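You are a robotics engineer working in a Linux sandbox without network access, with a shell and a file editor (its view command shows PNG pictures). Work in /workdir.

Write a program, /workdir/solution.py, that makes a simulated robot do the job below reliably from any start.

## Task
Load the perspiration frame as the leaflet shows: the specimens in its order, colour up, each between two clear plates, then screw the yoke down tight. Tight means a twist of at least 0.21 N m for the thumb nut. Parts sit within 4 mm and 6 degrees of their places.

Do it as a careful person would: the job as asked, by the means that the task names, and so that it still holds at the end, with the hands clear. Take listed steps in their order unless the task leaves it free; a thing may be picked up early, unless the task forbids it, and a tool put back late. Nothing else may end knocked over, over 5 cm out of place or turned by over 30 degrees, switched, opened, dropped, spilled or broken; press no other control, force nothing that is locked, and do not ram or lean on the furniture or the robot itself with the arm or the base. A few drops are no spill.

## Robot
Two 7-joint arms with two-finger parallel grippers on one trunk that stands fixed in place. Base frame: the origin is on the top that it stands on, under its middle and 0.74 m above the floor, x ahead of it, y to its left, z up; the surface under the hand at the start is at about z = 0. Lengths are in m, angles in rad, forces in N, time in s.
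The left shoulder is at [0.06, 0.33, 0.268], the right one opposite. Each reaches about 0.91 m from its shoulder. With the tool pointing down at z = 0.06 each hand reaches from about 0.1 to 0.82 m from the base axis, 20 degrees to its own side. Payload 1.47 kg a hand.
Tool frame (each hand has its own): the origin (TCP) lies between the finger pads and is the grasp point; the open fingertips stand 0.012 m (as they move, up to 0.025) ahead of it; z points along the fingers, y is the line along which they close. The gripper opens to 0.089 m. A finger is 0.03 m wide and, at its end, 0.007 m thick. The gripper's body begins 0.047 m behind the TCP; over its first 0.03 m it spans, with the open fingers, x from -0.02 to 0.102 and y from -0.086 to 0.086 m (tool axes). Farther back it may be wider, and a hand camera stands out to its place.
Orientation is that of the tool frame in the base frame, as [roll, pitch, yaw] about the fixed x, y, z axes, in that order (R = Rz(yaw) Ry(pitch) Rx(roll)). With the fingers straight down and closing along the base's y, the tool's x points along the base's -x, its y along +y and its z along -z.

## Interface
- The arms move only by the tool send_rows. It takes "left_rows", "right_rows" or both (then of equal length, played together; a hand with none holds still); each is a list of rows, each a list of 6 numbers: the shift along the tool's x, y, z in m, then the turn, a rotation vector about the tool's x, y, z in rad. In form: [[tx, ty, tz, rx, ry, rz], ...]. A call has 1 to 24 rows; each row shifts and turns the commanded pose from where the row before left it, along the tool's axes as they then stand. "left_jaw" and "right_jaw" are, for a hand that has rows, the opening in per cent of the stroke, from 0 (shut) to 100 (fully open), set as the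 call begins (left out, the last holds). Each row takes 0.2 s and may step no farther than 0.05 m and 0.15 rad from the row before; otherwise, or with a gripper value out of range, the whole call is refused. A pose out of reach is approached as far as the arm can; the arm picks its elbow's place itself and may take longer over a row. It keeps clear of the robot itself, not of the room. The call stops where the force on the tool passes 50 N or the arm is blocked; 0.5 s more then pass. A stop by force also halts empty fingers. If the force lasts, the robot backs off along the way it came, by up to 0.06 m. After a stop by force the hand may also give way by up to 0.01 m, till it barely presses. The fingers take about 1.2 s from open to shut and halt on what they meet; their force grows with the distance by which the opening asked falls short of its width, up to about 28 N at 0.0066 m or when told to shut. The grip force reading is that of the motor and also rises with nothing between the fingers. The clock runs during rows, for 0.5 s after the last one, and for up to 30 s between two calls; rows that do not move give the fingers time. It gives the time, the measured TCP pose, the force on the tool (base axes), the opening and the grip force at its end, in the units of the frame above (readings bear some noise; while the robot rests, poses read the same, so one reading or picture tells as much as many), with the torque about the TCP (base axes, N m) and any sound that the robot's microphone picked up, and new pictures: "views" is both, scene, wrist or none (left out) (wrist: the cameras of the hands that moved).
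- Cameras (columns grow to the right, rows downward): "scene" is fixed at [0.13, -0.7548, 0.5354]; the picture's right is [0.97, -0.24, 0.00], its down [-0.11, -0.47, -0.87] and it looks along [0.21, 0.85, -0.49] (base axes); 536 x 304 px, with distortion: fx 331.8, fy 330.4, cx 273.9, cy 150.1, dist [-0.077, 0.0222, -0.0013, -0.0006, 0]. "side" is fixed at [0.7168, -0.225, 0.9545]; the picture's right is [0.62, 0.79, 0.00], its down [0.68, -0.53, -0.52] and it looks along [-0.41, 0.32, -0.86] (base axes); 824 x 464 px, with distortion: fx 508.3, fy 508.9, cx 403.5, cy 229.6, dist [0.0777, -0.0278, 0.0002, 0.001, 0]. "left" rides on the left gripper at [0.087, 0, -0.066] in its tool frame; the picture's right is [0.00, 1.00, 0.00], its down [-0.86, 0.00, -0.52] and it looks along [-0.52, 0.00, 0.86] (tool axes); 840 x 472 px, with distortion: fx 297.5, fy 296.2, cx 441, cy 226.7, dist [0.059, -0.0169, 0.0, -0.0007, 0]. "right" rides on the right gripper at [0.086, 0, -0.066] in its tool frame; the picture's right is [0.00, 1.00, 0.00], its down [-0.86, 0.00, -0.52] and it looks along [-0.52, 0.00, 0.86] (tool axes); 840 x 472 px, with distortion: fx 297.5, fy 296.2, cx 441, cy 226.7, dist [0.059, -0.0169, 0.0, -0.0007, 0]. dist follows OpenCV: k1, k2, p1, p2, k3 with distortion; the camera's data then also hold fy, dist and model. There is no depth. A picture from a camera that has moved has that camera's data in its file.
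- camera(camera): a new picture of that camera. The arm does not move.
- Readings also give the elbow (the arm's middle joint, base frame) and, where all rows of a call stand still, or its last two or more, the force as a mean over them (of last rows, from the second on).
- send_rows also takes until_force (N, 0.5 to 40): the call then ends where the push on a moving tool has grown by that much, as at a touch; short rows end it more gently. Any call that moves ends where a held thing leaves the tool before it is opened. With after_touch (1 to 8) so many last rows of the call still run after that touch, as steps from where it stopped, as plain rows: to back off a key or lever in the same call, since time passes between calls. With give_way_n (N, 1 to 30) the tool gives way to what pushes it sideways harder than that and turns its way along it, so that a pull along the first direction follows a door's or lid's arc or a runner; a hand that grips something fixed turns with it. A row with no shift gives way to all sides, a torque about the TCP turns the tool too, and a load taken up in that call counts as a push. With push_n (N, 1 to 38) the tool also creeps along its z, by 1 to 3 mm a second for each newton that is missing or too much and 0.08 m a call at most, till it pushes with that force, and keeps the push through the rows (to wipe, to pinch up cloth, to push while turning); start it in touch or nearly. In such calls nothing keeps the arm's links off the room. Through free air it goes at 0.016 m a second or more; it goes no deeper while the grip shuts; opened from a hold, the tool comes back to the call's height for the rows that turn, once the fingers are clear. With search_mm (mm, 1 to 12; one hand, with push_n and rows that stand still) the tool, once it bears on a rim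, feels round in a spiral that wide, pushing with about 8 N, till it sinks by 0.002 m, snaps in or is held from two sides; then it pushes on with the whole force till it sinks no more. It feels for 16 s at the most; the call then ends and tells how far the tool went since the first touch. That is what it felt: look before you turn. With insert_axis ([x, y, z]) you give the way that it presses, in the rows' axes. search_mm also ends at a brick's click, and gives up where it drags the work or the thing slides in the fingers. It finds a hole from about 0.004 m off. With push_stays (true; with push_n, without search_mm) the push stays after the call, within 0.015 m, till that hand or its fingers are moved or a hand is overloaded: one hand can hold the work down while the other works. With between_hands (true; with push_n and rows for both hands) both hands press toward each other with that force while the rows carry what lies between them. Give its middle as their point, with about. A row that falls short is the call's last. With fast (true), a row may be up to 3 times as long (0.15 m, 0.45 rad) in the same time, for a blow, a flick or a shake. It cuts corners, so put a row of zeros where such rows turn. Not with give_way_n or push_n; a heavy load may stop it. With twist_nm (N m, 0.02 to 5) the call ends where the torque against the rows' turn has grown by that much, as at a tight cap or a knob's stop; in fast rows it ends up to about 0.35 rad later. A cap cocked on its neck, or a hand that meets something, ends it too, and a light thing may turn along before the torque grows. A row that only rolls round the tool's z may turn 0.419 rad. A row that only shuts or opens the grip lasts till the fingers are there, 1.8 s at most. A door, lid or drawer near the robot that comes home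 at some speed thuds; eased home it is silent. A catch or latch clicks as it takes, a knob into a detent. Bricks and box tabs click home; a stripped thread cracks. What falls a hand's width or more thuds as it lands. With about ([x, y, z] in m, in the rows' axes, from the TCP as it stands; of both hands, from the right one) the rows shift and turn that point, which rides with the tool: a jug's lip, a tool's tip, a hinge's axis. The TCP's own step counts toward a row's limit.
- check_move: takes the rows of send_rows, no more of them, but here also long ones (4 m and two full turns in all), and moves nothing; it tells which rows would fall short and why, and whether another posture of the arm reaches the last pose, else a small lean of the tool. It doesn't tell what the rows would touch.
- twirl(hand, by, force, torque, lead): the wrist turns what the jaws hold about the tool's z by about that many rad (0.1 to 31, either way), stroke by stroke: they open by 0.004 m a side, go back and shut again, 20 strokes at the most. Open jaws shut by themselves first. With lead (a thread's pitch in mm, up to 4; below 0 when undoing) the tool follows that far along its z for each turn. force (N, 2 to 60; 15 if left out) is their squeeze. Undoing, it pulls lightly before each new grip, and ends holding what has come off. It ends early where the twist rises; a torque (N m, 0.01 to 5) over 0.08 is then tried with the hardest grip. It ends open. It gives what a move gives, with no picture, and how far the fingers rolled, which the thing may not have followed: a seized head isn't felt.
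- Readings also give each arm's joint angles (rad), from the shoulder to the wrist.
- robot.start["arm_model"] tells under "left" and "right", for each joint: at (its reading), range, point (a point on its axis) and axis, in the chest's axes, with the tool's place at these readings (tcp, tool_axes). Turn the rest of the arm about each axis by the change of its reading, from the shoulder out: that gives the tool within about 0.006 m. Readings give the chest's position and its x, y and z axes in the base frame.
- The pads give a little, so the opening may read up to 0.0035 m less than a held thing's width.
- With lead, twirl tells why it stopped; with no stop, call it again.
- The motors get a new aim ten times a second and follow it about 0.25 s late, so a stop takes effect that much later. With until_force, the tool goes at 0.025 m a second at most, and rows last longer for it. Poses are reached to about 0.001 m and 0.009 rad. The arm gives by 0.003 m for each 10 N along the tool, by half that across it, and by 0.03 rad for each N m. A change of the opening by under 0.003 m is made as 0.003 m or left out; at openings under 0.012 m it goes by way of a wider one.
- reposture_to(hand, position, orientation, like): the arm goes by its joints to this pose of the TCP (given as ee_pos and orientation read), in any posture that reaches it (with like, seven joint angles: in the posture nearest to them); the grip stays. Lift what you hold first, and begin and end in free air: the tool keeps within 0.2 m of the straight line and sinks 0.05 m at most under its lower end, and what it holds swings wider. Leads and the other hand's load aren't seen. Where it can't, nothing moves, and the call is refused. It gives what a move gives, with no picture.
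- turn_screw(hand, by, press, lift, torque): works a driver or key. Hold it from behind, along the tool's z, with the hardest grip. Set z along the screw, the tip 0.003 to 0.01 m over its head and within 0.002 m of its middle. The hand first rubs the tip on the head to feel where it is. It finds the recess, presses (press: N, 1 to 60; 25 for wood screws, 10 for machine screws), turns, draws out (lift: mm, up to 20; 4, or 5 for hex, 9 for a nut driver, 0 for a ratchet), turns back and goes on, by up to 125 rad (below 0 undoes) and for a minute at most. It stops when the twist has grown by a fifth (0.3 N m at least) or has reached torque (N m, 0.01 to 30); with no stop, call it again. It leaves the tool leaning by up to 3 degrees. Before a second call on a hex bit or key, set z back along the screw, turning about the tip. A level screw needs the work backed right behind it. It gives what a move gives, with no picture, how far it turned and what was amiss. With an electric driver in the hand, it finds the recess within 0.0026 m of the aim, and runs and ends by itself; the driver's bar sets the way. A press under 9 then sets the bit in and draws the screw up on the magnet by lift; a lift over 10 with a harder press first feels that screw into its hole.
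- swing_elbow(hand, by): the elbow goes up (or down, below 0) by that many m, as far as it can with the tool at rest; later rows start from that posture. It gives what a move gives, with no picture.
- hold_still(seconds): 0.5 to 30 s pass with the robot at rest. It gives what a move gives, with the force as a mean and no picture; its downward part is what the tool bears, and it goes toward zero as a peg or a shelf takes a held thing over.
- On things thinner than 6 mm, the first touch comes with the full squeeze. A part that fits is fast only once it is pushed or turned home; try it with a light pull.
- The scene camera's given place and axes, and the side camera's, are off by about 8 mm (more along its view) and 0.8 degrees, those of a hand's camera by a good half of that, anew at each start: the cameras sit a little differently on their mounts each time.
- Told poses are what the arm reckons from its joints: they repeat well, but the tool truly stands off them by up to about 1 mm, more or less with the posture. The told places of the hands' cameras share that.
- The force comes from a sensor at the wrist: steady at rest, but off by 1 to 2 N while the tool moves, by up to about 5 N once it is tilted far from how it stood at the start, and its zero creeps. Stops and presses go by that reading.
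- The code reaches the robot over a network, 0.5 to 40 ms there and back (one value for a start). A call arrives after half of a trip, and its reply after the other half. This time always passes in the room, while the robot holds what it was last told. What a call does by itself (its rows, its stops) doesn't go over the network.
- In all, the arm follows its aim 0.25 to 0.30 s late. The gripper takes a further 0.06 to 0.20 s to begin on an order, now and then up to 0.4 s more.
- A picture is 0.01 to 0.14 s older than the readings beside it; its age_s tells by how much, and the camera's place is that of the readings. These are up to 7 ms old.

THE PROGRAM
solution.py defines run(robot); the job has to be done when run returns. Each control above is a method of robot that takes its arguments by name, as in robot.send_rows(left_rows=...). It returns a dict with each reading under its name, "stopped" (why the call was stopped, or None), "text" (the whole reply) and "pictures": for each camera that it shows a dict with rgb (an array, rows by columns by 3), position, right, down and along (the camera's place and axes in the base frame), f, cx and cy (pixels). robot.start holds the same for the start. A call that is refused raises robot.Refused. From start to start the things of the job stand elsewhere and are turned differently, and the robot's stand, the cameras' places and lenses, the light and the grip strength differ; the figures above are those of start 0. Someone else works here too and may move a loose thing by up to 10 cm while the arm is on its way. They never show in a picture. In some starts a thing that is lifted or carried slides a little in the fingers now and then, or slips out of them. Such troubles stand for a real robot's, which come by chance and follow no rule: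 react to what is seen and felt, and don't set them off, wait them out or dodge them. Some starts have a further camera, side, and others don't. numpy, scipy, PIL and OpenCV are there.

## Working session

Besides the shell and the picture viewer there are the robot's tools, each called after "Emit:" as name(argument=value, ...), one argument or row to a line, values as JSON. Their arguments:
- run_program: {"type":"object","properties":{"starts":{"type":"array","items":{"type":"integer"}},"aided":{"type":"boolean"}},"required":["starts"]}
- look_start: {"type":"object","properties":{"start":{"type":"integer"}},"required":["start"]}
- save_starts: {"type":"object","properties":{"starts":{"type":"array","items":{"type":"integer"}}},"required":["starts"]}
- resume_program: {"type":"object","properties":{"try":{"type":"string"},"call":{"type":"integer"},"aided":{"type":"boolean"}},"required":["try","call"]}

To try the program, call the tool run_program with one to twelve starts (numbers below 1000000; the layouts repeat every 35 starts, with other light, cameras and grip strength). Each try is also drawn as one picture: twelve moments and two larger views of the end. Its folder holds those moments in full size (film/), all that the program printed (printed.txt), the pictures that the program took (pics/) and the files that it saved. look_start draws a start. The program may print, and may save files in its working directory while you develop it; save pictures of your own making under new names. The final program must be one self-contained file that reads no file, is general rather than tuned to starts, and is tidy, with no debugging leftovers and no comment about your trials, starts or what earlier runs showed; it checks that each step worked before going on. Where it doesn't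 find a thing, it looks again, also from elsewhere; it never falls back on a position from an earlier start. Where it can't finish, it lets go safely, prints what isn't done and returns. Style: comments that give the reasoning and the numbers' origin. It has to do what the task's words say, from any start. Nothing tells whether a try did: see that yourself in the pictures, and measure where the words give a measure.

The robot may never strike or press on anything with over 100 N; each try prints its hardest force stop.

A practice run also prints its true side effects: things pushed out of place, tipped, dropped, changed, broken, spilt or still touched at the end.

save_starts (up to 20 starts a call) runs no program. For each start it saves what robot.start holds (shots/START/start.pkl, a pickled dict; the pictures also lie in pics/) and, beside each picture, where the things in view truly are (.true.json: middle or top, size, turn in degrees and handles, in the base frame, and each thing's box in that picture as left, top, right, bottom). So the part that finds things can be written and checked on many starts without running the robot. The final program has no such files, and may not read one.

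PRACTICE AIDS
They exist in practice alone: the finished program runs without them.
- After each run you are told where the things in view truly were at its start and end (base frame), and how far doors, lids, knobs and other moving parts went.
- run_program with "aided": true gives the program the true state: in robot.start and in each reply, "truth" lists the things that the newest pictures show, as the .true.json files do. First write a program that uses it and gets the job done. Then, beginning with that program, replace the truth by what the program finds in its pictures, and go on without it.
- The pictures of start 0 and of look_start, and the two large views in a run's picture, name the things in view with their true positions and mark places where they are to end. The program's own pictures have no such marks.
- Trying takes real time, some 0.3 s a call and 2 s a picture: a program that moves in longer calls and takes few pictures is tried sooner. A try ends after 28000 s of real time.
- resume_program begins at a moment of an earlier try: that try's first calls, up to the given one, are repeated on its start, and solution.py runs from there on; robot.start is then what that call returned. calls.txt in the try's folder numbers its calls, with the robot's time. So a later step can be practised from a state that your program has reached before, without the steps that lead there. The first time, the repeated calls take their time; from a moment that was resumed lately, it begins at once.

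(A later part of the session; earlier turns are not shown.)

```bash
cd /workdir; sed -n 1,500p dev/p3_job.py
```

```text
# ----------------------------------------------------------------------------------------------
# The job
# ----------------------------------------------------------------------------------------------
NEAR, FAR = 0.24, 0.70       # the ring round a shoulder that an upright hand reaches with ease
SURE = 0.55                  # this share of an outline on edges is a fit; chance gives a third
SPARE_GAP = 0.014            # leaves a finger 7 mm to the part and more to its neighbours
SQUEEZE = 0.008              # over the 6.6 mm that give the full grip
SNUG, TIGHT = 0.05, 0.32     # N m: a nut that just bears, and half as much again as is asked


def nut_turns(x):
    """Headings for the hand at a stud, first those that put the camera over the frame."""
    return [turn + np.pi * (x < 0) for turn in (0, 0.5, -0.5, 1.0, -1.0, 1.5, -1.5)]


def pinch(part, turn, along=0.0, roll=0.0, pitch=0.0):
    """The tool's pose for a pinch across a part, by default square to it and at its middle.
    The fingertips come just under a thin part on its rails, and stay clear of the top and of
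    what a part will be set on."""
    kind = part.kind
    tips = {PLATE: -0.0005, PRESSURE_PLATE: 0.0, YOKE: 0.001, NUT: 0.005}.get(kind, -0.001)
    tips -= abs(np.sin(roll)) * kind.width / 2 + abs(np.sin(pitch)) * 0.01
    tips = max(tips, 0.0005 - part.place[2])
    return (part.pose @ nudge((along, 0, 0, roll, pitch, 0))
            @ flat_pose(0, 0, tips + fingertip(kind.width), turn) @ FINGERS_DOWN)


def on_edge(point, yaw, lean, gap):
    """The pose of a leaning hand that has the edge of its fingertips, the one away from the
    camera, at a point."""
    tool = hand_pose(0, 0, 0, yaw, lean)
    return shifted(tool, *(point - apply(tool, (-0.015, 0, fingertip(gap)))))


def drawn_back(tool, distance):
    return tool @ make_pose((0, 0, -distance))


def way_down(tool):
    """The poses by which the hand comes to a pinch: from above, and at last along its axis."""
    return [at_height(drawn_back(tool, 0.03), max(TRAVEL_Z, tool[2, 3] + 0.07)),
            drawn_back(tool, 0.03), tool]


class Job:
    def __init__(self, robot):
        self.robot, self.pilot = robot, Pilot(robot)
        self.wanted = dict(KIT)     # how many of each kind are still lying about
        self.parts = []             # those of them whose place is known
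        self.bare = None            # tells how far the top is bare round a place
        self.frame = None           # the frame's pose
        self.confirmed = False      # whether that was just checked from above
        self.plan = []              # the kinds that go into it, from the bottom up
        self.laid = []              # those that are in it
        self.nuts = {}              # for each stud with a nut on it, the angle screwed so far
        self.tight = False

    def level(self, count):
        """The height of the stack's first so many parts."""
        return FRAME.thickness + sum(BOSS_TOP if kind is PRESSURE_PLATE else kind.thickness
                                     for kind in self.laid[:count])

    @property
    def stack(self):
        return self.level(len(self.laid))

    @property
    def deck(self):
        """The height of the topmost plate's face."""
        plates = [n for n, kind in enumerate(self.laid) if kind in (PLATE, PRESSURE_PLATE)]
        return self.level(plates[-1]) + self.laid[plates[-1]].thickness if plates else self.level(0)

    def load_boxes(self, frame):
        """The corners of what is in the frame."""
        boxes = [corners(PLATE.length + 0.002, PLATE.width + 0.002, FRAME.thickness, self.deck)]
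        if YOKE in self.laid:
            boxes.append(corners(YOKE.length, YOKE.width + 0.002, self.stack - YOKE.thickness,
                                 self.stack))
        boxes += [corners(NUT.length, NUT.width, self.stack, STUD_TOP + NUT.thickness) + (x, 0, 0)
                  for x in self.nuts]
        return [apply(frame, box) for box in boxes]

    def ground(self, points, parts=()):
        """The height of what is known to lie under some points."""
        heights = np.zeros(points.shape[:-1])
        for part, top in [(Part(FRAME, self.frame), FRAME.thickness),
                          (Part(PLATE, self.frame), self.deck),
                          *((part, part.place[2] + part.kind.thickness) for part in parts)]:
            heights = np.maximum(heights, top * part.covers(points, -0.001))
        return heights

    # ---- looking

    def look(self, arm):
        return View(arm, self.robot.camera(camera=arm.side)["pictures"][arm.side])

    def look_around(self, x, y):
        """Four pictures all round from each hand. Until the wall is known the elbows stay
        upright, and only the last joint turns."""
        arms = sorted(self.pilot.arms, key=lambda arm: arm.outward * arm.pose[1, 3])
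        views = []
        for arm in arms:
            self.pilot.run(arm, [at_height(arm.pose, 0.38)], gap=STROKE)
            joints = arm.postures(hand_pose(x, arm.outward * y, 0.38, np.pi))[0]
            for angle in np.copysign(1, arm.joints[6]) * np.array([2.4, 0.8, -0.8, -2.4]):
                joints[6] = angle
                arm.swing_to(joints)
                views.append(self.look(arm))
        return views

    def views_of(self, arm, point, height=0.27):
        """Views of a place from three sides, each from 0.09 m off or as near to that as the
        arm gets with ease. The hand leans so that the place shows clear of the fingers."""
        for side in heading(arm.pose) + np.array([0, 2.1, -2.1]):
            options = []
            for z, change in itertools.product((height, 0.38), (0, 0.5, -0.5)):
                radius, bearing = arm.polar(point[:2] - 0.09 * direction(side + change))
                eye = np.r_[arm.around(np.clip(radius, 0.22, 0.6), bearing), z]
                x, y = (point - eye)[:2]
                lean = np.arctan2(np.hypot(x, y), z) - 0.4
                options.append([arm.with_eye_at(eye, np.arctan2(y, x), min(lean, 0.45))])
            try:
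                self.go(arm, options, STROKE)
            except NoWay:
                continue
            view = self.look(arm)
            hide_leaflet(view, self.pilot.leaflet)
            yield view

    def handiest(self, point):
        return min(self.pilot.arms, key=lambda arm: self.strain(arm, point) + 0.5 * (
            not arm.calibrated) + np.linalg.norm(arm.pose[:3, 3] - point))

    def note(self, view, middle, reach):
        """Bring the list of parts up to date with a view."""
        hide_leaflet(view, self.pilot.leaflet)
        for box in self.load_boxes(self.frame) if self.laid else []:
            view.hide(box)
        seen = find_parts(view, [kind for kind in KIT if self.wanted[kind]], middle, reach)
        for part in seen:       # a look from far aside counts for less
            part.score -= np.hypot(*(part.place - view.camera[:3, 3])[:2])
        for part in self.parts:
            part.score -= 0.01  # and so does an older one
        self.parts = distinct(self.parts + [part for part in seen if self.frame is None
                                            or not Part(FRAME, self.frame).covers(part.place)])

    def known(self, kind):
        parts = [part for part in self.parts if part.kind is kind]
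        return [part for part in parts if part.fallen] or parts[:self.wanted[kind]]

    def hunt(self, kind, near=None):
        """Look over the top from one place after another, until a part of a kind is known."""
        places = [np.array([x, y, 0]) for x in (0.3, 0.55, 0.75) for y in (0, 0.3, -0.3, 0.6, -0.6)]
        places = [p for p in places if apply(inverse(self.pilot.leaflet), p)[0] < 0.1]
        if near is not None:
            places = [near] + sorted(places, key=lambda p: np.linalg.norm(p - near))
        for place in places:
            if self.known(kind):
                break
            log('  NOTE hunt', kind.name, place)  #DBG
            for view in itertools.islice(self.views_of(self.handiest(place), place, 0.35), 1):
                self.note(view, place, 0.4)
                if kind in SPECIMENS and not self.known(kind):
                    for back in find_parts(view, [BACK], place, 0.4)[:1]:
                        self.find_fallen(kind, back.place, [back.pose])
        if not self.known(kind):
            raise Missing(f"no {kind.name} is to be seen")

    def survey(self):
        """Find the leaflet, the frame and the parts. Returns the specimens' order."""
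        views = []
        for x, y in ((0.40, 0.27), (0.48, 0.20), (0.34, 0.30)):
            views += self.look_around(x, y)
            for arm in self.pilot.arms:
                grey = top_colour([view for view in views if view.arm is arm])
                arm.cast, arm.shade = arm.cast + grey - grey.mean(), grey.mean()
            leaflet = find_leaflet(views)
            if leaflet is not None:
                break
        else:
            raise Missing("the leaflet is not to be seen")
        self.pilot.set_room(leaflet)
        self.bare = bare_room(views)
        for view in views:
            self.note(view, view.camera[:3, 3] - 0.12 * view.tool[:3, 0], 0.48)
        log('survey', leaflet[:2, 3], [(k.name, len(self.known(k))) for k in KIT if len(self.known(k)) < KIT[k]])  #DBG
        self.hunt(FRAME)
        self.frame, self.wanted[FRAME] = self.known(FRAME)[0].pose, 0
        self.parts = [part for part in self.parts if part.kind is not FRAME]
        return self.read_leaflet()

    def read_leaflet(self):
        """Face the page from the front, leaning so that it lies clear of the fingers."""
        leaflet, views = self.pilot.leaflet, []
        for before, aside, z, lean in ((0.06, -0.05, 0.36, 0.45), (0.0, -0.08, 0.34, 0.3),
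                                       (0.06, 0.05, 0.38, 0.6), (0.12, 0.0, 0.36, 0.3)):
            options = [[leaflet @ hand_pose(-before, aside, z, turn, lean)]
                       for turn in (0, 0.3, -0.3)]
            for arm in sorted(self.pilot.arms,
                              key=lambda arm: abs(arm.polar(options[0][0][:3, 3])[0] - 0.5)):
                try:
                    self.go(arm, options)
                except NoWay:
                    continue
                views.append(self.look(arm))
                order = read_order(views, leaflet)
                if order:
                    return order
                break
        raise Missing("the leaflet's order can't be read")

    def frames_in(self, view):
        """What may be the frame: it can have been moved by 0.1 m since it was last seen."""
        return [part.pose for part in find_parts(view, [FRAME], self.frame[:3, 3], 0.24)
                if np.linalg.norm(part.place - self.frame[:3, 3]) < 0.13]

    def calibrate(self, arm):
        """Find where the camera truly sits on the tool, from views of the frame with the hand
        turned far apart. The camera stands over the frame, so that no side of it shows."""
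        for _ in range(3):
            views, poses = [], []
            bearing = arm.polar(self.frame[:3, 3])[1]
            sweep = np.copysign(1, wrap(heading(arm.pose) - bearing))
            for turn, z, lean, back in ((1.3, 0.27, -0.3, 0), (2.5, 0.21, -0.38, 0),
                                        (3.8, 0.23, -0.1, 0.07), (5.0, 0.25, -0.2, 0.03)):
                yaws = bearing + sweep * turn + np.array([0, 0.4, -0.4, 0.8, -0.8])
                eyes = [np.r_[self.frame[:2, 3] - back * direction(yaw), z] for yaw in yaws]
                try:
                    self.go(arm, [[arm.with_eye_at(*way, lean)] for way in zip(eyes, yaws)], STROKE)
                except NoWay:
                    continue
                view = self.look(arm)
                for guess in self.frames_in(view)[:1] or [self.frame]:
                    for box in self.load_boxes(guess) if self.laid else []:
                        view.hide(box)
                    pose, support = measure(view, FRAME, guess, (.007, .007, .006, 0, 0, .05),
                                            (0, 0, 0, .015, .015, 0))
                    log('  calib', support, six(pose))  #DBG
                    if support > SURE:
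                        views.append(view)
                        poses.append(pose)
                        self.frame = flat_pose(*pose[:2, 3], 0, heading(pose)
                                               + np.pi * (pose[:3, 0] @ self.frame[:3, 0] < 0))
            if len(views) >= 3:
                mount, frame, misfit = fit_mount(arm, views, poses)
                log('calibrated', arm.side, misfit, six(inverse(arm.mount) @ mount), six(frame))  #DBG
                if misfit < 1.2:
                    arm.mount, arm.calibrated = mount, True
                    self.set_frame(frame)
                    return
        raise Trouble(f"the {arm.side} camera can't be calibrated")

    def set_frame(self, pose):
        """The frame looks the same from both ends; its studs keep their names."""
        self.frame = pose @ flat_pose(0, 0, 0, np.pi * (pose[:3, 0] @ self.frame[:3, 0] < 0))

    def check_frame(self, view, guess=None, reach=0.006):
        """Measure the frame anew. Returns whether it is about where it is thought to be. Its
        height is left a little free, for the arm's own error."""
        guess = at_height(self.frame if guess is None else guess, 0)
        view = view.without(self.load_boxes(guess))
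        frame, support = measure(view, FRAME, guess, (reach, reach, 0, 0, 0, 7 * reach),
                                 (0, 0, .002, 0, 0, 0))
        log('  frame', round(support, 2), six(inverse(self.frame) @ frame)[[0, 1, 2, 5]], truth=(FRAME, frame))  #DBG
        if support > SURE:
            self.set_frame(frame)
        return support > SURE

    def find_frame(self):
        """Look for the frame from above, with an empty hand."""
        for view in self.views_of(self.handiest(self.frame[:3, 3]), self.frame[:3, 3], 0.3):
            for guess in [self.frame] + self.frames_in(view):
                if self.check_frame(view, guess, 0.015):
                    self.confirmed = True
                    return
        raise Trouble("the frame is not to be seen")

    def find_fallen(self, kind, place, hints=()):
        """Find a part that may lie anyhow round a place, and put it first on the list."""
        views = list(self.views_of(self.handiest(place), place))
        others = [part.box for part in self.parts if part.kind is kind]
        hints, by_frame = list(hints), np.linalg.norm((place - self.frame[:3, 3])[:2]) < 0.25
        if by_frame:
            any(self.check_frame(view) for view in views)
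            seats = [(0, 0, self.stack)]
            if kind is NUT:
                seats = [(x, 0, STUD_TOP - LEAD_IN) for x in (STUD_X, -STUD_X) if x not in self.nuts]
            hints += [self.frame @ make_pose(seat) for seat in seats]
        if kind is PLATE and self.laid:
            others += self.load_boxes(self.frame)
        elif kind is NUT:
            others += self.load_boxes(self.frame)[2:]
        elif kind is PRESSURE_PLATE:
            others.append(Part(FRAME, self.frame).box)
        part = locate(views, kind, place, others, self.ground, hints)
        if kind in SPECIMENS and part.score < FOUND:
            back = locate(views, BACK, place, [], self.ground, hints)
            part = Part(kind, back.pose, back.score, fallen=True, overturned=True)
        log('  RECOVER', part.look.name, round(part.score, 2), six(inverse(self.frame) @ part.pose)[:3], np.degrees(np.arcsin(part.pose[2, :2])).round(), truth=(kind, part.pose)); dump(self)  #DBG
        if kind is PLATE and by_frame and (part.score < FOUND or self.is_seated(part, 0.01)):
            # One clear plate on another hardly shows, so that is settled by touch.
            rise = self.feel_stack()
            if abs(rise - PLATE.thickness) < PLATE.thickness / 2:
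                part = Part(PLATE, hints[-1], 2 * FOUND, fallen=True)
            else:
                part.score = 2 * FOUND * (rise > PLATE.thickness)
        if part.score < FOUND:
            for view in views:
                self.note(view, place, 0.35)
        else:
            self.parts.insert(0, part)
            return part
        return None

    def is_seated(self, part, within=0.003):
        """Whether a part lies in its place on top of the stack."""
        seat = self.frame @ make_pose((0, 0, self.stack))
        turn = wrap(2 * (heading(part.pose) - heading(seat))) / 2
        return (np.linalg.norm(part.place - seat[:3, 3]) < within and abs(turn) < 20 * within
                and part.pose[2, 2] > np.cos(20 * within))

    def feel_stack(self):
        """Touch the middle of the stack with shut fingers. Returns how much higher it is than
        what has been laid."""
        arm = min(self.pilot.arms, key=lambda arm: self.strain(arm, self.frame[:3, 3]))
        tools = [self.frame @ hand_pose(0, 0, self.stack + fingertip(0), turn) for turn in (0, np.pi)]
        tool = tools[self.go(arm, [[at_height(tool, TRAVEL_Z), tool] for tool in tools], 0.0)]
        arm.feel_down(shifted(tool, z=0.012), 0.004)
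        arm.feel_down(shifted(tool, z=0.001), 0.001)
        rise = (arm.pose - tool)[2, 3]
        log('  RECOVER felt', round(1000 * rise, 1))  #DBG
        self.lift(arm)
        return rise

    # ---- moving

    def go(self, arm, options, gap=None):
        self.pilot.park(self.pilot.other(arm))
        return self.pilot.go(arm, options, gap)

    def strain(self, arm, point):
        """How awkward a place is for an arm; 0 in its easy ring. Close to the column the elbow
        stands behind the shoulder, and the robot may turn it upright though a wall is there."""
        radius, bearing = arm.polar(point)
        crossing = self.pilot.other(arm).polar(point)[0] < 0.25
        elbow = np.r_[arm.around(0.8 * (radius - 0.43), bearing), 0.5, 0.085]
        cramped = self.pilot.room_clearance(elbow[None], elbow[None]) < -0.01
        return ((radius < NEAR) + 10 * max(0, NEAR - radius) + 100 * max(0, radius - FAR)
                + 0.4 * crossing + 3 * cramped)

    def serves(self, arm):
        """Whether an arm is fit to work at the frame. If not, it passes its parts to the other."""
        own, others = (self.strain(one, self.frame[:3, 3]) for one in (arm, self.pilot.other(arm)))
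        return own < 1 or own <= others

    def go_to_turn(self, arm, ways, gap=None):
        """Take one of some ways down to a stud, where the wrist has room for a long stroke."""
        for stroke in (2.6, 1.3):
            half, whole = (nudge((0, 0, 0, 0, 0, stroke * share)) for share in (0.5, 1))
            with contextlib.suppress(NoWay):
                return self.go(arm, [[above, low, low @ half, low @ whole, above @ whole]
                                     for above, low in ways], gap)
        return self.go(arm, ways, gap)

    def elbow_room(self, tool, gap):
        """How far the hand keeps from the frame's studs and pins."""
        balls = hand_balls(inverse(self.frame) @ tool, gap)
        posts = [(x, 0, STUD_TOP) for x in (STUD_X, -STUD_X)]
        posts += itertools.product((PIN_X, -PIN_X), (PIN_Y, -PIN_Y), [PIN_TOP])
        return min(rod_clearance(balls, (x, y, 0), (x, y, z), 0.004) for x, y, z in posts)

    def lift(self, arm, z=TRAVEL_Z):
        """Straight up; slowly where a part may rub on the frame's posts."""
        if np.linalg.norm((arm.pose - self.frame)[:2, 3]) < FRAME.length and arm.load:
            arm.move([at_height(arm.target, max(z, arm.pose[2, 3]))], step=0.005, until_force=12)
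        self.pilot.run(arm, [shifted(arm.target, z=0.02 * (arm.pose[2, 3] < z - 0.02)),
                             at_height(arm.target, max(z, arm.pose[2, 3]))])

    def let_go(self, arm, kind):
        arm.load = None
        arm.set_gap(kind.width + SPARE_GAP)
        self.lift(arm)

    # ---- picking up

    def holds_for(self, part, tries):
        """Ways to pinch a part (the arguments of pinch), the best first. One that has fallen is
        pinched wherever both fingers get a bite of it. The hand then needn't follow its tilt
        all the way, since the pads hold at 30 degrees to its sides. After failed tries the
        order is shuffled a little."""
        kind, gap = part.kind, part.kind.width + SPARE_GAP
        turns = np.arange(8) * np.pi / 4 if kind is NUT else (0, np.pi)
        if not part.fallen:
            room = [min(0.01, self.elbow_room(pinch(part, turn), gap)) for turn in turns]
            return [(turn,) for turn, left in zip(turns, room) if left > max(room) - 0.003]
        roll, pitch = np.arcsin(part.pose[2, 1]), -np.arcsin(part.pose[2, 0])
        shares = lambda angle: (0, 0.35, 0.7, 1) if abs(angle) > 0.09 and kind is not NUT else (0,)
        others = [other for other in self.parts if other is not part]
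        tips = corners(0.03, kind.width + 0.004, 0, 0), corners(0.03, kind.width + 0.014, 0, 0)
        ranked, dice = [], np.random.default_rng(tries)
        for hold in itertools.product(turns, (0,) if kind is NUT else (0, .014, -.014, .03, -.03),
                                      [-roll * k for k in shares(roll) if abs(roll * k) < 0.55],
                                      [-pitch * k for k in shares(pitch)]):
            tool = pinch(part, *hold)
            ends = apply(drawn_back(tool, -fingertip(kind.width)), np.vstack(tips))
            sunk = max(0, (self.ground(ends, others) - ends[:, 2]).max())
            balls = hand_balls(shifted(tool, z=sunk), gap)[:5]
            room = min(self.elbow_room(shifted(tool, z=sunk), gap),
                       (balls[:, 2] - balls[:, 3] - self.ground(balls[:, :3])).min())
            merit = (min(kind.thickness - sunk, 0.003) / 0.003 + min(room, 0.006) / 0.004
                     - 10 * abs(hold[1]) - abs(hold[2]) - 0.3 * abs(hold[3])
                     - 0.5 * (1 + tool[2, 2]) + dice.normal(0, 0.15 * min(tries, 2)))
            ranked.append((merit, hold))
        ranked.sort(key=lambda entry: -entry[0])
        log('  holds', [(round(m, 2), np.round(h, 3).tolist()) for m, h in ranked[:3]])  #DBG
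        return [hold for merit, hold in ranked[:6] if merit > ranked[0][0] - 0.5]

    def approach(self, kind, tries):
        """Bring the handiest arm over the handiest part of a kind. Returns the arm, the part and
        the way to pinch it."""
        def effort(choice):
            arm, part = choice
            return (self.strain(arm, part.place) + 1.2 * (not self.serves(arm))
                    + min(0.4, self.strain(arm, self.frame[:3, 3]))
                    + 0.3 * abs(arm.polar(part.place)[0] - 0.45) + 0.3 * (not arm.calibrated)
                    + 0.2 * (arm.polar(arm.pose[:3, 3])[1] * arm.outward > 0.85))

        gap = kind.width + SPARE_GAP
        for arm, part in sorted(itertools.product(self.pilot.arms, self.known(kind)), key=effort):
            holds = self.holds_for(part, tries)
            picks = [way_down(pinch(part, *hold)) for hold in holds]
            if self.pilot.in_reach(arm, picks, gap):
                if not arm.calibrated:
                    self.calibrate(arm)
                with contextlib.suppress(NoWay):
                    return arm, part, holds[self.go(arm, picks, gap)]
        return None, None, None

    def size_up(self, arm, part, reach):
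        """Measure a part that lies level under the hand. Returns whether it is still there, or
        has been made out so well from several sides that a pinch is worth a try."""
        if not part.fallen or part.place[2] < 0.003 and part.pose[2, 2] > np.cos(0.06):
            view = self.look(arm)
            turn = 0 if part.kind is NUT else 10 * reach
            pose, support = measure(view, part.look, part.pose,
                                    (reach, reach, 0.7 * reach * (not part.fallen), 0, 0, turn),
                                    (0, 0, 0.001, 0.02, 0.02, 0))
            log('  size', part.kind.name, round(support, 2), six(inverse(part.pose) @ pose), truth=(part.kind, pose))  #DBG
            if support > SURE and looks_like(view, part.look, pose):
                level = part.kind.rest if pose[2, 3] > part.kind.rest / 2 else 0.0
                part.pose = flat_pose(*pose[:2, 3], level, heading(pose))
                part.fallen |= level != part.kind.rest
                return True
        return part.score > FOUND

    def pick(self, arm, part, hold):
        """Pinch a part from just above and lift it. Returns whether the fingers have it. The
        fingertips reach down as they close, so where they may have to graze what a fallen part
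        lies on, that is felt for first."""
        kind, tool = part.kind, pinch(part, *hold)
        closing, up = fingertip(kind.width) - fingertip(kind.width + SPARE_GAP), -tool[:3, 2]
        self.pilot.run(arm, [drawn_back(tool, 0.024)])
        touched = arm.feel_down(tool, 0.004, up)
        if part.fallen:
            # Amid the stack there is nothing to touch, and the next plate is only 2.4 mm lower.
            amid = Part(PLATE, self.frame).covers(part.place) and kind not in SPECIMENS
            touched = touched or arm.feel_down(drawn_back(tool, -closing - 0.002 * (not amid)),
                                               0.001, up)
            arm.move([drawn_back(arm.target, closing - 0.0005 * touched)])
        short = (arm.pose - tool)[:3, 3] @ up
        log('  low', touched, six(inverse(tool) @ arm.pose))  #DBG
        if short < (0.012 if part.fallen else 0.003):
            grip = inverse(arm.pose) @ part.pose
            roll = abs(grip[1, 2])
            arm.span = kind.width * np.sqrt(1 - roll ** 2)
            arm.set_gap(arm.span - SQUEEZE)
            if arm.holds() and arm.gap < kind.width + 0.002:
                arm.load, arm.grip = kind, grip
                if roll < 0.09 and abs(grip[0, 2]) < 0.09:      # the pads have squared it
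                    arm.grip = make_pose(grip[:3, 3] * (1, 0, 1), FINGERS_DOWN[:3, :3])
                self.lift(arm, TRAVEL_Z + kind.length / 2 * np.hypot(*part.pose[2, :2]))
                if arm.holds():
                    return True
        log('  pick failed', arm.gap)  #DBG
        self.let_go(arm, kind)
        return False

    def fetch(self, kind):
        """Pick up a part, square and near its middle, with an arm that can take it to the frame.
        Any other hold only serves to lay it out better. Returns the arm."""
        last, tries = None, 0
        for _ in range(10):
            self.hunt(kind, last)
            arm, part, hold = self.approach(kind, tries)
            if arm is None:
                self.draw_near(min(self.known(kind), key=lambda part: min(
                    self.strain(arm, part.place) for arm in self.pilot.arms)))
                continue
```

```bash
cd /workdir; sed -n 500,980p dev/p3_job.py
```

```text
                continue
            self.parts.remove(part)
            last = part.place
            # It may be moved at any time, so it is measured from above and again from close by.
            there = self.size_up(arm, part, 0.018)
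            if there:
                self.pilot.run(arm, way_down(pinch(part, *hold))[:2])
                there = self.size_up(arm, part, 0.005)
            if not there:
                self.lift(arm)
                self.look_again(part)
            elif not self.pick(arm, part, hold):
                tries += 1
                self.find_fallen(kind, last, [part.pose])
            elif (arm.grip[2, 2] != -1 or abs(arm.grip[0, 3]) > 0.017      # the pins leave 20 mm
                  or arm.wrist_over or not self.serves(arm)):
                last = self.set_aside(arm, part.overturned)
            elif part.overturned:
                last = self.turn_over(arm)
            else:
                return arm
        raise Trouble(f"a {kind.name} can't be picked up")

    def look_again(self, part):
        """Look for a part that isn't as it was last seen: it was moved, or knocked askew."""
        log('  NOTE look again', part.kind.name)  #DBG
        for view in itertools.islice(self.views_of(self.handiest(part.place), part.place, 0.33), 1):
            self.note(view, part.place, 0.3)
        near = [other for other in self.parts if other.kind is part.kind
                and np.linalg.norm(other.place - part.place) < 0.015]
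        self.parts = [other for other in self.parts if other not in near]
        if near or len(self.known(part.kind)) < self.wanted[part.kind]:
            self.find_fallen(part.kind, part.place, [other.pose for other in near + [part]])

    def free_room(self, place):
        """How far it is from a place to the nearest thing on the top."""
        things = [part for part in self.parts] + [Part(FRAME, self.frame)]
        gaps = [np.linalg.norm(np.maximum(0, np.abs(apply(inverse(thing.pose), np.r_[place[:2], 0])[:2])
                                          - (thing.kind.length / 2, thing.kind.width / 2)))
                for thing in things]
        return min(self.bare(place), *gaps)

    def bare_spots(self, arm, room):
        """A few places with so much bare top all round, handy for this arm and for one that
        works at the frame. With the wrist turned over, an arm stays near its column."""
        servers = [one for one in self.pilot.arms if self.serves(one)]
        spots = [np.r_[arm.around(radius, bearing), 0]
                 for radius in np.arange(0.26, 0.355 if arm.wrist_over else 0.66, 0.0225)
                 for bearing in arm.outward * np.arange(-1.2, 1.3, 0.06)]
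        spots.sort(key=lambda spot: np.linalg.norm(spot - arm.pose[:3, 3]) + self.strain(arm, spot)
                   + min(2, *(self.strain(one, spot) for one in servers))
                   - 40 * min(self.free_room(spot), room))
        chosen = []
        for spot in spots:
            if len(chosen) < 3 and all(np.linalg.norm(spot - other) > 0.08 for other in chosen):
                chosen.append(spot)
        return chosen

    def put_down(self, arm, tool):
        """Lower a held part till it or the fingers touch, and let go. Returns its pose."""
        kind = arm.load
        lowest = Part(kind, tool @ arm.grip).box[:, 2].min()
        self.pilot.run(arm, [shifted(tool, z=0.025 - min(lowest, 0))])
        arm.feel_down(tool, 0.002)
        pose = arm.pose @ arm.grip
        log('  NOTE set aside', six(pose)[:3], arm.pose[2, 3])  #DBG
        arm.load = None
        arm.set_gap(kind.width + 2 * SPARE_GAP)
        return pose

    def set_aside(self, arm, overturned=False):
        """Put a held part on the bare top, where it comes to lie flat. Returns the place."""
        kind = arm.load
        for spot in self.bare_spots(arm, kind.length / 2 + 0.035):
            tools = [hand_pose(*spot[:2], fingertip(kind.width) - 0.002, heading(arm.pose) + turn)
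                     for turn in (0, 1.0, -1.0, 2.0, -2.0)]
            with contextlib.suppress(NoWay):
                tool = tools[self.go(arm, [[at_height(tool, TRAVEL_Z + 0.02 * arm.wrist_over), tool]
                                           for tool in tools])]
                break
        else:
            raise NoWay(f"there is no place to put the {kind.name} down")
        pose = self.put_down(arm, tool)
        self.lift(arm)
        flat = flat_pose(*pose[:2, 3], 0, heading(pose))
        if pose[2, 2] > np.cos(0.1) and pose[2, 3] < 0.005:
            self.parts.insert(0, Part(kind, flat, 1.0, True, overturned))
        else:
            self.find_fallen(kind, pose[:3, 3], [flat])
        return pose[:3, 3]

    def turn_over(self, arm):
        """Lay a held specimen on its other face. It is put down and pinched anew by the lower
        edge of the fingertips, the hand leaning as far as it can. Then the hand leans as far
        the other way, which stands the specimen on end, 18 degrees past upright, to fall over.
        Pinched 25 mm off its middle, it stands so high that the camera clears the top."""
        kind, ways = arm.load, []
        for spot, yaw in itertools.product(self.bare_spots(arm, 0.12), np.arange(12) * np.pi / 6):
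            ahead = np.r_[direction(yaw), 0]
            under_hand = spot + np.outer(np.linspace(-0.13, 0.15, 8), ahead)
            under_wrist = spot + np.outer(np.linspace(-0.25, 0.27, 8), ahead)
            room = min(0.05, *map(self.free_room, under_hand))
            if not Part(FRAME, self.frame).covers(under_wrist, 0.07).any():
                down = hand_pose(*spot[:2], fingertip(kind.width) - 0.002, yaw)
                take = on_edge(spot + 0.025 * ahead, yaw, -0.925, kind.width)
                stand = on_edge(spot + 0.025 * ahead + (0, 0, 0.082), yaw, 0.96, kind.width)
                ways.append((room, [at_height(down, TRAVEL_Z), down, shifted(down, z=0.05),
                                    shifted(take, z=0.03), take, shifted(take, z=0.1),
                                    shifted(stand, z=0.02), stand, shifted(stand, z=0.1)]))
        ways = [way for _, way in sorted(ways, key=lambda entry: -entry[0])[:10]]
        _, down, up, above, take, *carry, away = ways[self.go(arm, ways)]
        pose = self.put_down(arm, down)
        self.parts.insert(0, Part(kind, pose, 1.0, True, True))
        self.pilot.run(arm, [up, above], gap=kind.width + SPARE_GAP)
        arm.feel_down(shifted(take, z=-0.004), 0.002)
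        closing = fingertip(kind.width) - fingertip(kind.width + SPARE_GAP)
        arm.move([drawn_back(arm.target, closing - 0.0005)])
        log('  NOTE turn over', six(take), six(inverse(take) @ arm.pose)[:3], arm.joints)  #DBG
        arm.set_gap(kind.width - SQUEEZE)
        log('  NOTE gap', arm.gap * 1000, arm.force)  #DBG
        if arm.holds():
            self.pilot.run(arm, carry)
        log('  NOTE stand', arm.gap * 1000, arm.joints, view=self.look(arm))  #DBG
        arm.set_gap(kind.width + 2 * SPARE_GAP)
        self.lift(arm, away[2, 3])
        self.parts.pop(0)
        self.find_fallen(kind, pose[:3, 3])
        return pose[:3, 3]

    def draw_near(self, part):
        """Slide a part that no hand can pinch toward the shoulder, along its rails if it is on
        them. A neighbour that is in the way is put aside first."""
        kind, place = part.kind, part.place
        arm = min(self.pilot.arms, key=lambda arm: self.strain(arm, place))
        inward, on_rails = arm.polar(place)[1] + np.pi, place[2] > RACK_TOP - 0.003
        if on_rails:
            inward += wrap(2 * (heading(part.pose) + np.pi / 2 - inward)) / 2
        way = np.outer(np.arange(0.01, 0.3, 0.002), np.r_[direction(inward), 0])
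        shift = next((step for step in way if arm.polar(place + step)[0] < FAR + 0.005), None)
        if shift is None or arm.polar(place)[0] < FAR - 0.02:
            raise Trouble(f"the {kind.name} is out of reach")
        for other in (other for its in KIT if its is not kind for other in self.known(its)):
            if other.covers(np.linspace(place, place + shift, 9), kind.width / 2 + SPARE_GAP).any():
                self.set_aside(self.fetch(other.kind))
                return
        if not arm.calibrated:
            self.calibrate(arm)
        self.parts.remove(part)
        part = self.find_fallen(kind, place, [part.pose])
        if part is not None:
            self.slide(arm, part, shift + (place - part.place) * (1, 1, 0), inward, on_rails)

    def slide(self, arm, part, shift, inward, on_rails):
        """A hand that leans, with its camera on top, reaches 0.87 m with the lower edge of its
        fingertips. Between the rails they hook the part's far side. Elsewhere they press on it
        and take it along, but on rails no farther than they must, since the rack comes too."""
        kind, ahead = part.kind, np.r_[direction(inward), 0]
        spot = part.place - (kind.width / 2 + 0.012) * ahead - (0, 0, 0.003)
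        beyond = arm.polar(spot)[0] - 0.87
        hooks = on_rails and beyond < 0
        if hooks:
            stroke = shift + 0.008 * ahead
        else:
            spot = part.place + (0, 0, kind.thickness)
            stroke = shift = min(beyond + 0.004, 0.04) * ahead if on_rails else shift
        gap, options = 0.0 if kind is NUT else 0.02, []
        for lean in (0.5, 0.7, 0.85):
            tool = on_edge(spot, inward, -lean, gap)
            options.append([shifted(tool, *(0.03 * ahead + (0, 0, 0.1))), shifted(tool, z=0.018),
                            tool, shifted(tool, *stroke)])
        _, above, tool, _ = options[self.go(arm, options, gap)]
        log('  NOTE slide', kind.name, hooks, shift * 1000, six(tool), arm.joints, truth=(kind, part.pose))  #DBG
        self.pilot.run(arm, [above])
        # Leaning, the sensor reads up to 5 N off; what it reads in free air is added.
        pressing = {"push_n": float(np.clip(4 + arm.force[2], 1, 12)),
                    "insert_axis": (-tool[2, :3]).tolist()}
        touched = arm.feel_down(shifted(tool, z=0 if hooks else -0.006), 0.002)
        way = between(arm.pose, shifted(arm.pose, *stroke), 0.005, ROW_TURN)
        if hooks:
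            # Leaning fingers would wedge the part down on the rails and drag the rack along, so
            # they rise a little in each short push, and back off after it.
            for pose in way:
                push, back = shifted(pose, z=0.0012), shifted(pose, *(-0.003 * ahead))
                arm.move([push, push, back], until_force=8)
        elif touched:
            arm.send(as_rows(arm.pose, way), **pressing)
        log('    slid', touched, six(arm.pose)[:3], arm.force)  #DBG
        self.pilot.run(arm, [shifted(arm.pose, z=0.02),
                             shifted(arm.pose, *(0.03 * ahead + (0, 0, 0.1)))])
        carried = [other for other in self.parts if on_rails and not hooks and other.place[2] > 0.009
                   and np.linalg.norm(np.cross(other.place - part.place, ahead)) < 0.02]
        for moved in set(carried + [part]):
            moved.pose, moved.fallen = shifted(moved.pose, *shift), False

    # ---- setting down

    def measure_load(self, view):
        """Measure a part in the fingers, and hide it from the view. Edges behind it can pass
        for its own, so it is taken to have slid only if that fits clearly better."""
        arm, kind = view.arm, view.arm.load
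        turn = 0 if kind is NUT else 0.01
        pose, support = measure(view, kind, view.tool @ arm.grip, (.003, 0, 0, 0, 0, 0),
                                (0, .001, .0007, .005, .005, turn))
        slid, better = measure(view, kind, view.tool @ arm.grip, (.012, 0, .004, 0, 20 * turn, 0),
                               (0, .002, 0, .01, .02, 2 * turn))
        log('  aim', round(support, 2), six(inverse(view.tool @ arm.grip) @ pose), round(better, 2), six(inverse(view.tool @ arm.grip) @ slid), truth=(kind, slid if better > support + 0.15 else pose))  #DBG
        if better > support + 0.15:
            pose, support = slid, better
        view.hide(apply(pose, corners(kind.length + 0.004, kind.width + 0.004, 0,
                                      kind.thickness + 0.002)))
        if support > 0.8 * SURE:
            arm.grip = inverse(view.tool) @ pose

    def over_frame(self, arm, x):
        """Carry a part over its place. It and the frame are measured in one picture there, so
        that what is left of the camera's error cancels. Returns its seat, in the frame's axes."""
        nut = arm.load is NUT
        seats = [flat_pose(x, 0, STUD_TOP if nut else self.stack, turn)
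                 for turn in (nut_turns(x) if nut else (0, np.pi))]
        ways = [[self.frame @ pose @ inverse(arm.grip)
                 for pose in (at_height(seat, STUD_TOP + (0.02 if nut else 0.012)), seat)]
                for seat in seats]
        seat = seats[self.go_to_turn(arm, ways) if nut else self.go(arm, ways)]
        if not arm.holds():
            raise Dropped(f"the {arm.load.name} is no longer in the fingers")
        view = self.look(arm)
        self.measure_load(view)
        if not (self.check_frame(view) or self.confirmed):
            raise Trouble("the frame isn't where it was")
        return seat

    def ease_down(self, arm, seat, rims):
        """Lower a held part onto its seat; returns whether it got there. Past the rims (the
        tops of studs and pins) it goes in steps of 1.2 mm, which build up 4 N at the most, and
        the force is read at rest, where it is good to 0.3 N. The posts' tapered tips push the
        part the way it has to go. Arm and camera together may err by 4 mm in height."""
        line, z, floor, stopped = seat, STUD_TOP + 0.004, seat[2, 3], None
        tool = lambda: self.frame @ at_height(line, z) @ inverse(arm.grip)
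        self.pilot.run(arm, [tool()], step=0.01)
        rest = arm.force, arm.torque
        for _ in range(70):
            ahead = [z - rim - 0.002 for rim in (*rims, floor + 0.002) if z > rim - 0.005]
            step = np.clip(min(ahead, default=0), 0.0012, 0.006)
            push, twist = ((self.frame @ seat)[:3, :3].T @ (now - then)
                           for now, then in zip((arm.force, arm.torque), rest))
            aside = np.array([push[0], push[1], twist[2] / STUD_X])
            size, borne = np.linalg.norm(aside), push[2] > 1.5 or bool(stopped)
            if size > 1 or borne: log('    z %.1f' % (1000 * z), push, twist, six(inverse(seat) @ line)[[0, 1, 5]])  #DBG
            if borne and z < floor + 0.005 and (size < push[2] or stopped or z < floor - 0.002):
                return True
            if size > max(1.0, 0.5 * push[2]):
                shift = 0.0005 * aside / size
                line = line @ flat_pose(*shift[:2], 0, shift[2] / STUD_X)
                z -= 0 if borne or size > 2.5 else 0.0012
            elif borne:         # square on top of a post; the torque tells on which side
                away = (np.sign(twist[1]), 0) if z > PIN_TOP + 0.005 else (0, -np.sign(twist[0]))
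                line, z = line @ make_pose((*0.0008 * np.array(away), 0)), z + 0.0024
            else:
                z -= step
            if z < floor - 0.007 or np.linalg.norm((line - seat)[:2, 3]) > 0.0035:
                break
            stopped = arm.move([tool()], until_force=12)
        log('  NOTE not seated', z - floor, six(inverse(seat) @ line))  #DBG
        return False

    def seat(self, arm):
        """Set a held part on the stack, and let go."""
        kind = arm.load
        rims = [] if kind in SPECIMENS else [STUD_TOP] if kind is YOKE else [STUD_TOP, PIN_TOP]
        for _ in range(3):
            seat = self.over_frame(arm, 0)
            if self.ease_down(arm, seat, rims):
                log('  lowered', six(inverse(self.frame @ seat) @ arm.pose @ arm.grip))  #DBG
                self.let_go(arm, kind)
                return
            self.lift(arm)
        raise Trouble(f"the {kind.name} doesn't go into the frame")

    # ---- checking and mending

    def unlay(self, pose=None):
        """Count the top part of the stack as one that has to be picked up again."""
        kind = self.laid.pop()
        self.wanted[kind] += 1
        pose = self.frame @ make_pose((0, 0, self.stack)) if pose is None else pose
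        self.parts.insert(0, Part(kind, pose, 2.0, fallen=True))

    def inspect(self, arm):
        """See that the top specimen lies in its place, under a plate or not. If it doesn't,
        clear the way to it. The posts hold all other parts to within 1 mm."""
        count = max((n for n, kind in enumerate(self.laid) if kind in SPECIMENS), default=None)
        if count is None or PRESSURE_PLATE in self.laid:
            return
        for view in itertools.chain([self.look(arm)], self.views_of(arm, self.frame[:3, 3])):
            self.check_frame(view)
            place = self.frame @ make_pose((0, 0, self.level(count)))
            pose, support = measure(view, self.laid[count], place, (.012, .011, 0, 0, 0, .2),
                                    (0, 0, .001, 0, 0, 0))
            off = np.linalg.norm((pose - place)[:2, 3]), abs(wrap(heading(pose) - heading(place)))
            log('  inspect', round(support, 2), six(inverse(place) @ pose), truth=(self.laid[count], pose))  #DBG
            if support > SURE:
                break
        if support > SURE and off[0] < 0.003 and off[1] < np.radians(4):
            return
        log('  RECOVER specimen is off')  #DBG
        if len(self.laid) > count + 1:
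            self.unlay()
            self.set_aside(self.fetch(PLATE))
        self.unlay(pose)
        if support < SURE:
            self.find_fallen(self.parts.pop(0).kind, place[:3, 3])

    def lay(self):
        """Fetch the next part and put it on the stack."""
        kind = self.plan[len(self.laid)]
        log('LAY', kind.name)  #DBG
        fell_in = [part for part in self.known(kind) if self.is_seated(part) and not part.overturned]
        if fell_in:
            self.parts.remove(fell_in[0])
            arm = self.handiest(self.frame[:3, 3])
        else:
            arm = self.fetch(kind)
            self.seat(arm)
        log('  laid', *['NOTE fell in'] * bool(fell_in), truth=(kind, self.frame @ make_pose((0, 0, self.stack))), view=self.look(arm))  #DBG
        self.laid.append(kind)
        self.wanted[kind] -= 1
        self.confirmed = False
        self.inspect(arm)

    def recover(self, trouble):
        """Come back to a known state: empty hands up, and the frame and any lost part found."""
        print(f"{trouble}; looking again")
        for arm in self.pilot.arms:
            kind, place = arm.load, arm.pose[:3, 3]
            if kind and (isinstance(trouble, Dropped) or not arm.holds()):
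                log('  DROPPED', kind.name, six(arm.pose)); dump(self)  #DBG
                self.let_go(arm, kind)
                self.find_fallen(kind, place)
                return
            if kind:
                self.lift(arm)
                self.set_aside(arm)
            elif place[2] < TRAVEL_Z - 0.005:
                self.lift(arm)
        self.find_frame()

    # ---- the nuts

    def start_nut(self, x):
        """Fetch a nut and set it on a stud. Its bore has a chamfer, which centres it from 1.5 mm
        off if the hand presses and gives way; from farther off it has to be felt for."""
        log('LAY nut')  #DBG
        arm = self.fetch(NUT)
        for _ in range(3):
            seat = self.over_frame(arm, x)
            tool = self.frame @ seat @ inverse(arm.grip)
            self.pilot.run(arm, [shifted(tool, z=0.006)])
            if arm.feel_down(shifted(tool, z=-LEAD_IN - 0.004), 0.0012):
                for way in ({"give_way_n": 1.5, "push_n": 8}, {"search_mm": 3, "push_n": 6}):
                    arm.send([STILL] * 10, **way)
                    off = arm.pose[:3, 3] - tool[:3, 3]
                    log('  nut', list(way)[0], off * 1000, truth=(NUT, arm.pose @ arm.grip))  #DBG
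                    if abs(off[2] + LEAD_IN) < 0.6 * LEAD_IN and np.hypot(*off[:2]) < 0.005:
                        arm.load, self.confirmed = None, False
                        self.nuts[x], self.wanted[NUT] = 0.0, self.wanted[NUT] - 1
                        self.turn_nut(arm, x, 2.0, SNUG)
                        return
            self.pilot.run(arm, [shifted(arm.pose, z=0.02)])
        raise Trouble("the nut doesn't go onto its stud")

    def turn_nut(self, arm, x, angle, torque):
        """Turn the nut between the fingers and leave it. Returns whether it rose to torque."""
        start = arm.pose
        bears = arm.twirl(angle, torque)
        self.nuts[x] += arm.readings["fingers rolled"]
        log('  twirl', x, torque, bears, arm.readings['fingers rolled'], arm.readings['strokes'], round(self.nuts[x], 1))  #DBG
        route = [shifted(arm.pose, z=0.025)]
        if not arm.accepts(route):      # the camera may have come round under a shoulder
            route = [at_height(start, arm.pose[2, 3] + rise) for rise in (0, 0.025)]
            arm.set_gap(NUT.width + SPARE_GAP)
        self.pilot.run(arm, route, gap=NUT.width + SPARE_GAP)
        return bears

    def grip_nut(self, x):
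        """Bring the open fingers round the nut on a stud. Returns the arm, and the nut's height
        over the yoke as it is seen."""
        z = max(STUD_TOP - LEAD_IN - PITCH * self.nuts[x] / (2 * np.pi), self.stack)
        stud = apply(self.frame, (x, 0, z))
        nuts = [self.frame @ flat_pose(x, 0, z, turn) for turn in nut_turns(x)]
        tools = [pinch(Part(NUT, nut), 0) for nut in nuts]
        arm = min(self.pilot.arms, key=lambda arm: self.strain(arm, stud) + 2 * (
            not self.serves(arm)) + np.linalg.norm(arm.pose[:3, 3] - stud) + (not arm.calibrated))
        if not arm.calibrated:
            self.calibrate(arm)
        nut = nuts[self.go_to_turn(arm, [[shifted(tool, z=0.025), tool] for tool in tools],
                                   NUT.width + SPARE_GAP)]
        view = self.look(arm)
        pose, support = measure(view, NUT, nut, (.004, .004, .005, 0, 0, 0))
        log('  on stud', round(support, 2), 'h %.1f' % (1000 * (pose[2, 3] - self.stack)), six(inverse(nut) @ pose)[:3], truth=(NUT, pose))  #DBG
        if support > SURE:
            self.pilot.run(arm, [shifted(pinch(Part(NUT, pose), 0), z=0.015)])
            if not arm.feel_down(pinch(Part(NUT, pose), 0), 0.004):
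                return arm, pose[2, 3] - self.frame[2, 3] - self.stack
        raise Trouble("a nut isn't found on its stud")

    def screw_down(self):
        """The yoke rocks on the pressure plate's bosses, so the nuts are brought down together:
        each by count to within a turn of the yoke, then by turns, until neither goes on."""
        free_run = 2 * np.pi * (STUD_TOP - LEAD_IN - self.stack) / PITCH - 6
        for x in sorted(self.nuts, key=self.nuts.get, reverse=True):
            while self.nuts[x] < free_run - 1:
                if self.turn_nut(self.grip_nut(x)[0], x, min(15, free_run - self.nuts[x]), SNUG):
                    break
        firm = []
        for _ in range(24):
            x = min((x for x in self.nuts if x not in firm), key=self.nuts.get)
            before, (arm, height) = self.nuts[x], self.grip_nut(x)
            bears = self.turn_nut(arm, x, 3.0, TIGHT)
            if bears and height > 0.004:
                raise Trouble("a nut binds before it reaches the yoke")
            # A nut that goes on may have taken the load off the other.
            firm = (firm if self.nuts[x] - before < 1 else []) + [x] * bears
            if len(firm) == 2:
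                self.tight = True
                log('  end', view=self.look(arm))  #DBG
                return
        raise Trouble("the nuts don't come tight")

    # ---- the whole

    def step(self):
        if not self.plan:
            order = self.survey()
            self.plan = [kind for specimen in order for kind in (PLATE, specimen)]
            self.plan += [PLATE, PRESSURE_PLATE, YOKE]
        elif self.laid != self.plan:
            self.lay()
        elif len(self.nuts) < 2:
            self.start_nut(next(x for x in (STUD_X, -STUD_X) if x not in self.nuts))
        else:
            self.screw_down()
        dump(self)  #DBG

    def work(self):
        """Fifteen steps do the job; the rest are for making up what goes wrong."""
        trouble = None
        for _ in range(32):
            try:
                if trouble:
                    self.recover(trouble)
                    trouble = None
                self.step()
                if self.tight:
                    return
            except Missing:
                raise
            except (Trouble, self.robot.Refused) as error:
                if self.frame is None:
                    raise
                trouble = error
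                log('  NOTE', error)  #DBG
                SPY.troubles += not isinstance(error, Dropped)  #DBG
                if SPY.troubles > 4: raise  #DBG
        raise Trouble(trouble or "the stack doesn't stay as it is laid")

    def withdraw(self):
        """Put down what is held, and take both hands away."""
        for arm in self.pilot.arms:
            try:
                if arm.load:
                    self.lift(arm)
                    self.set_aside(arm)
                self.pilot.park(arm)
            except (Trouble, self.robot.Refused) as error:
                print(f"The {arm.side} hand stays where it is: {error}")

    def left_undone(self):
        if not self.plan:
            return "the whole job"
        return ", ".join([f"lay the {kind.name}" for kind in self.plan[len(self.laid):]]
                         + ["fit a thumb nut"] * (2 - len(self.nuts)) + ["tighten the nuts"])
```

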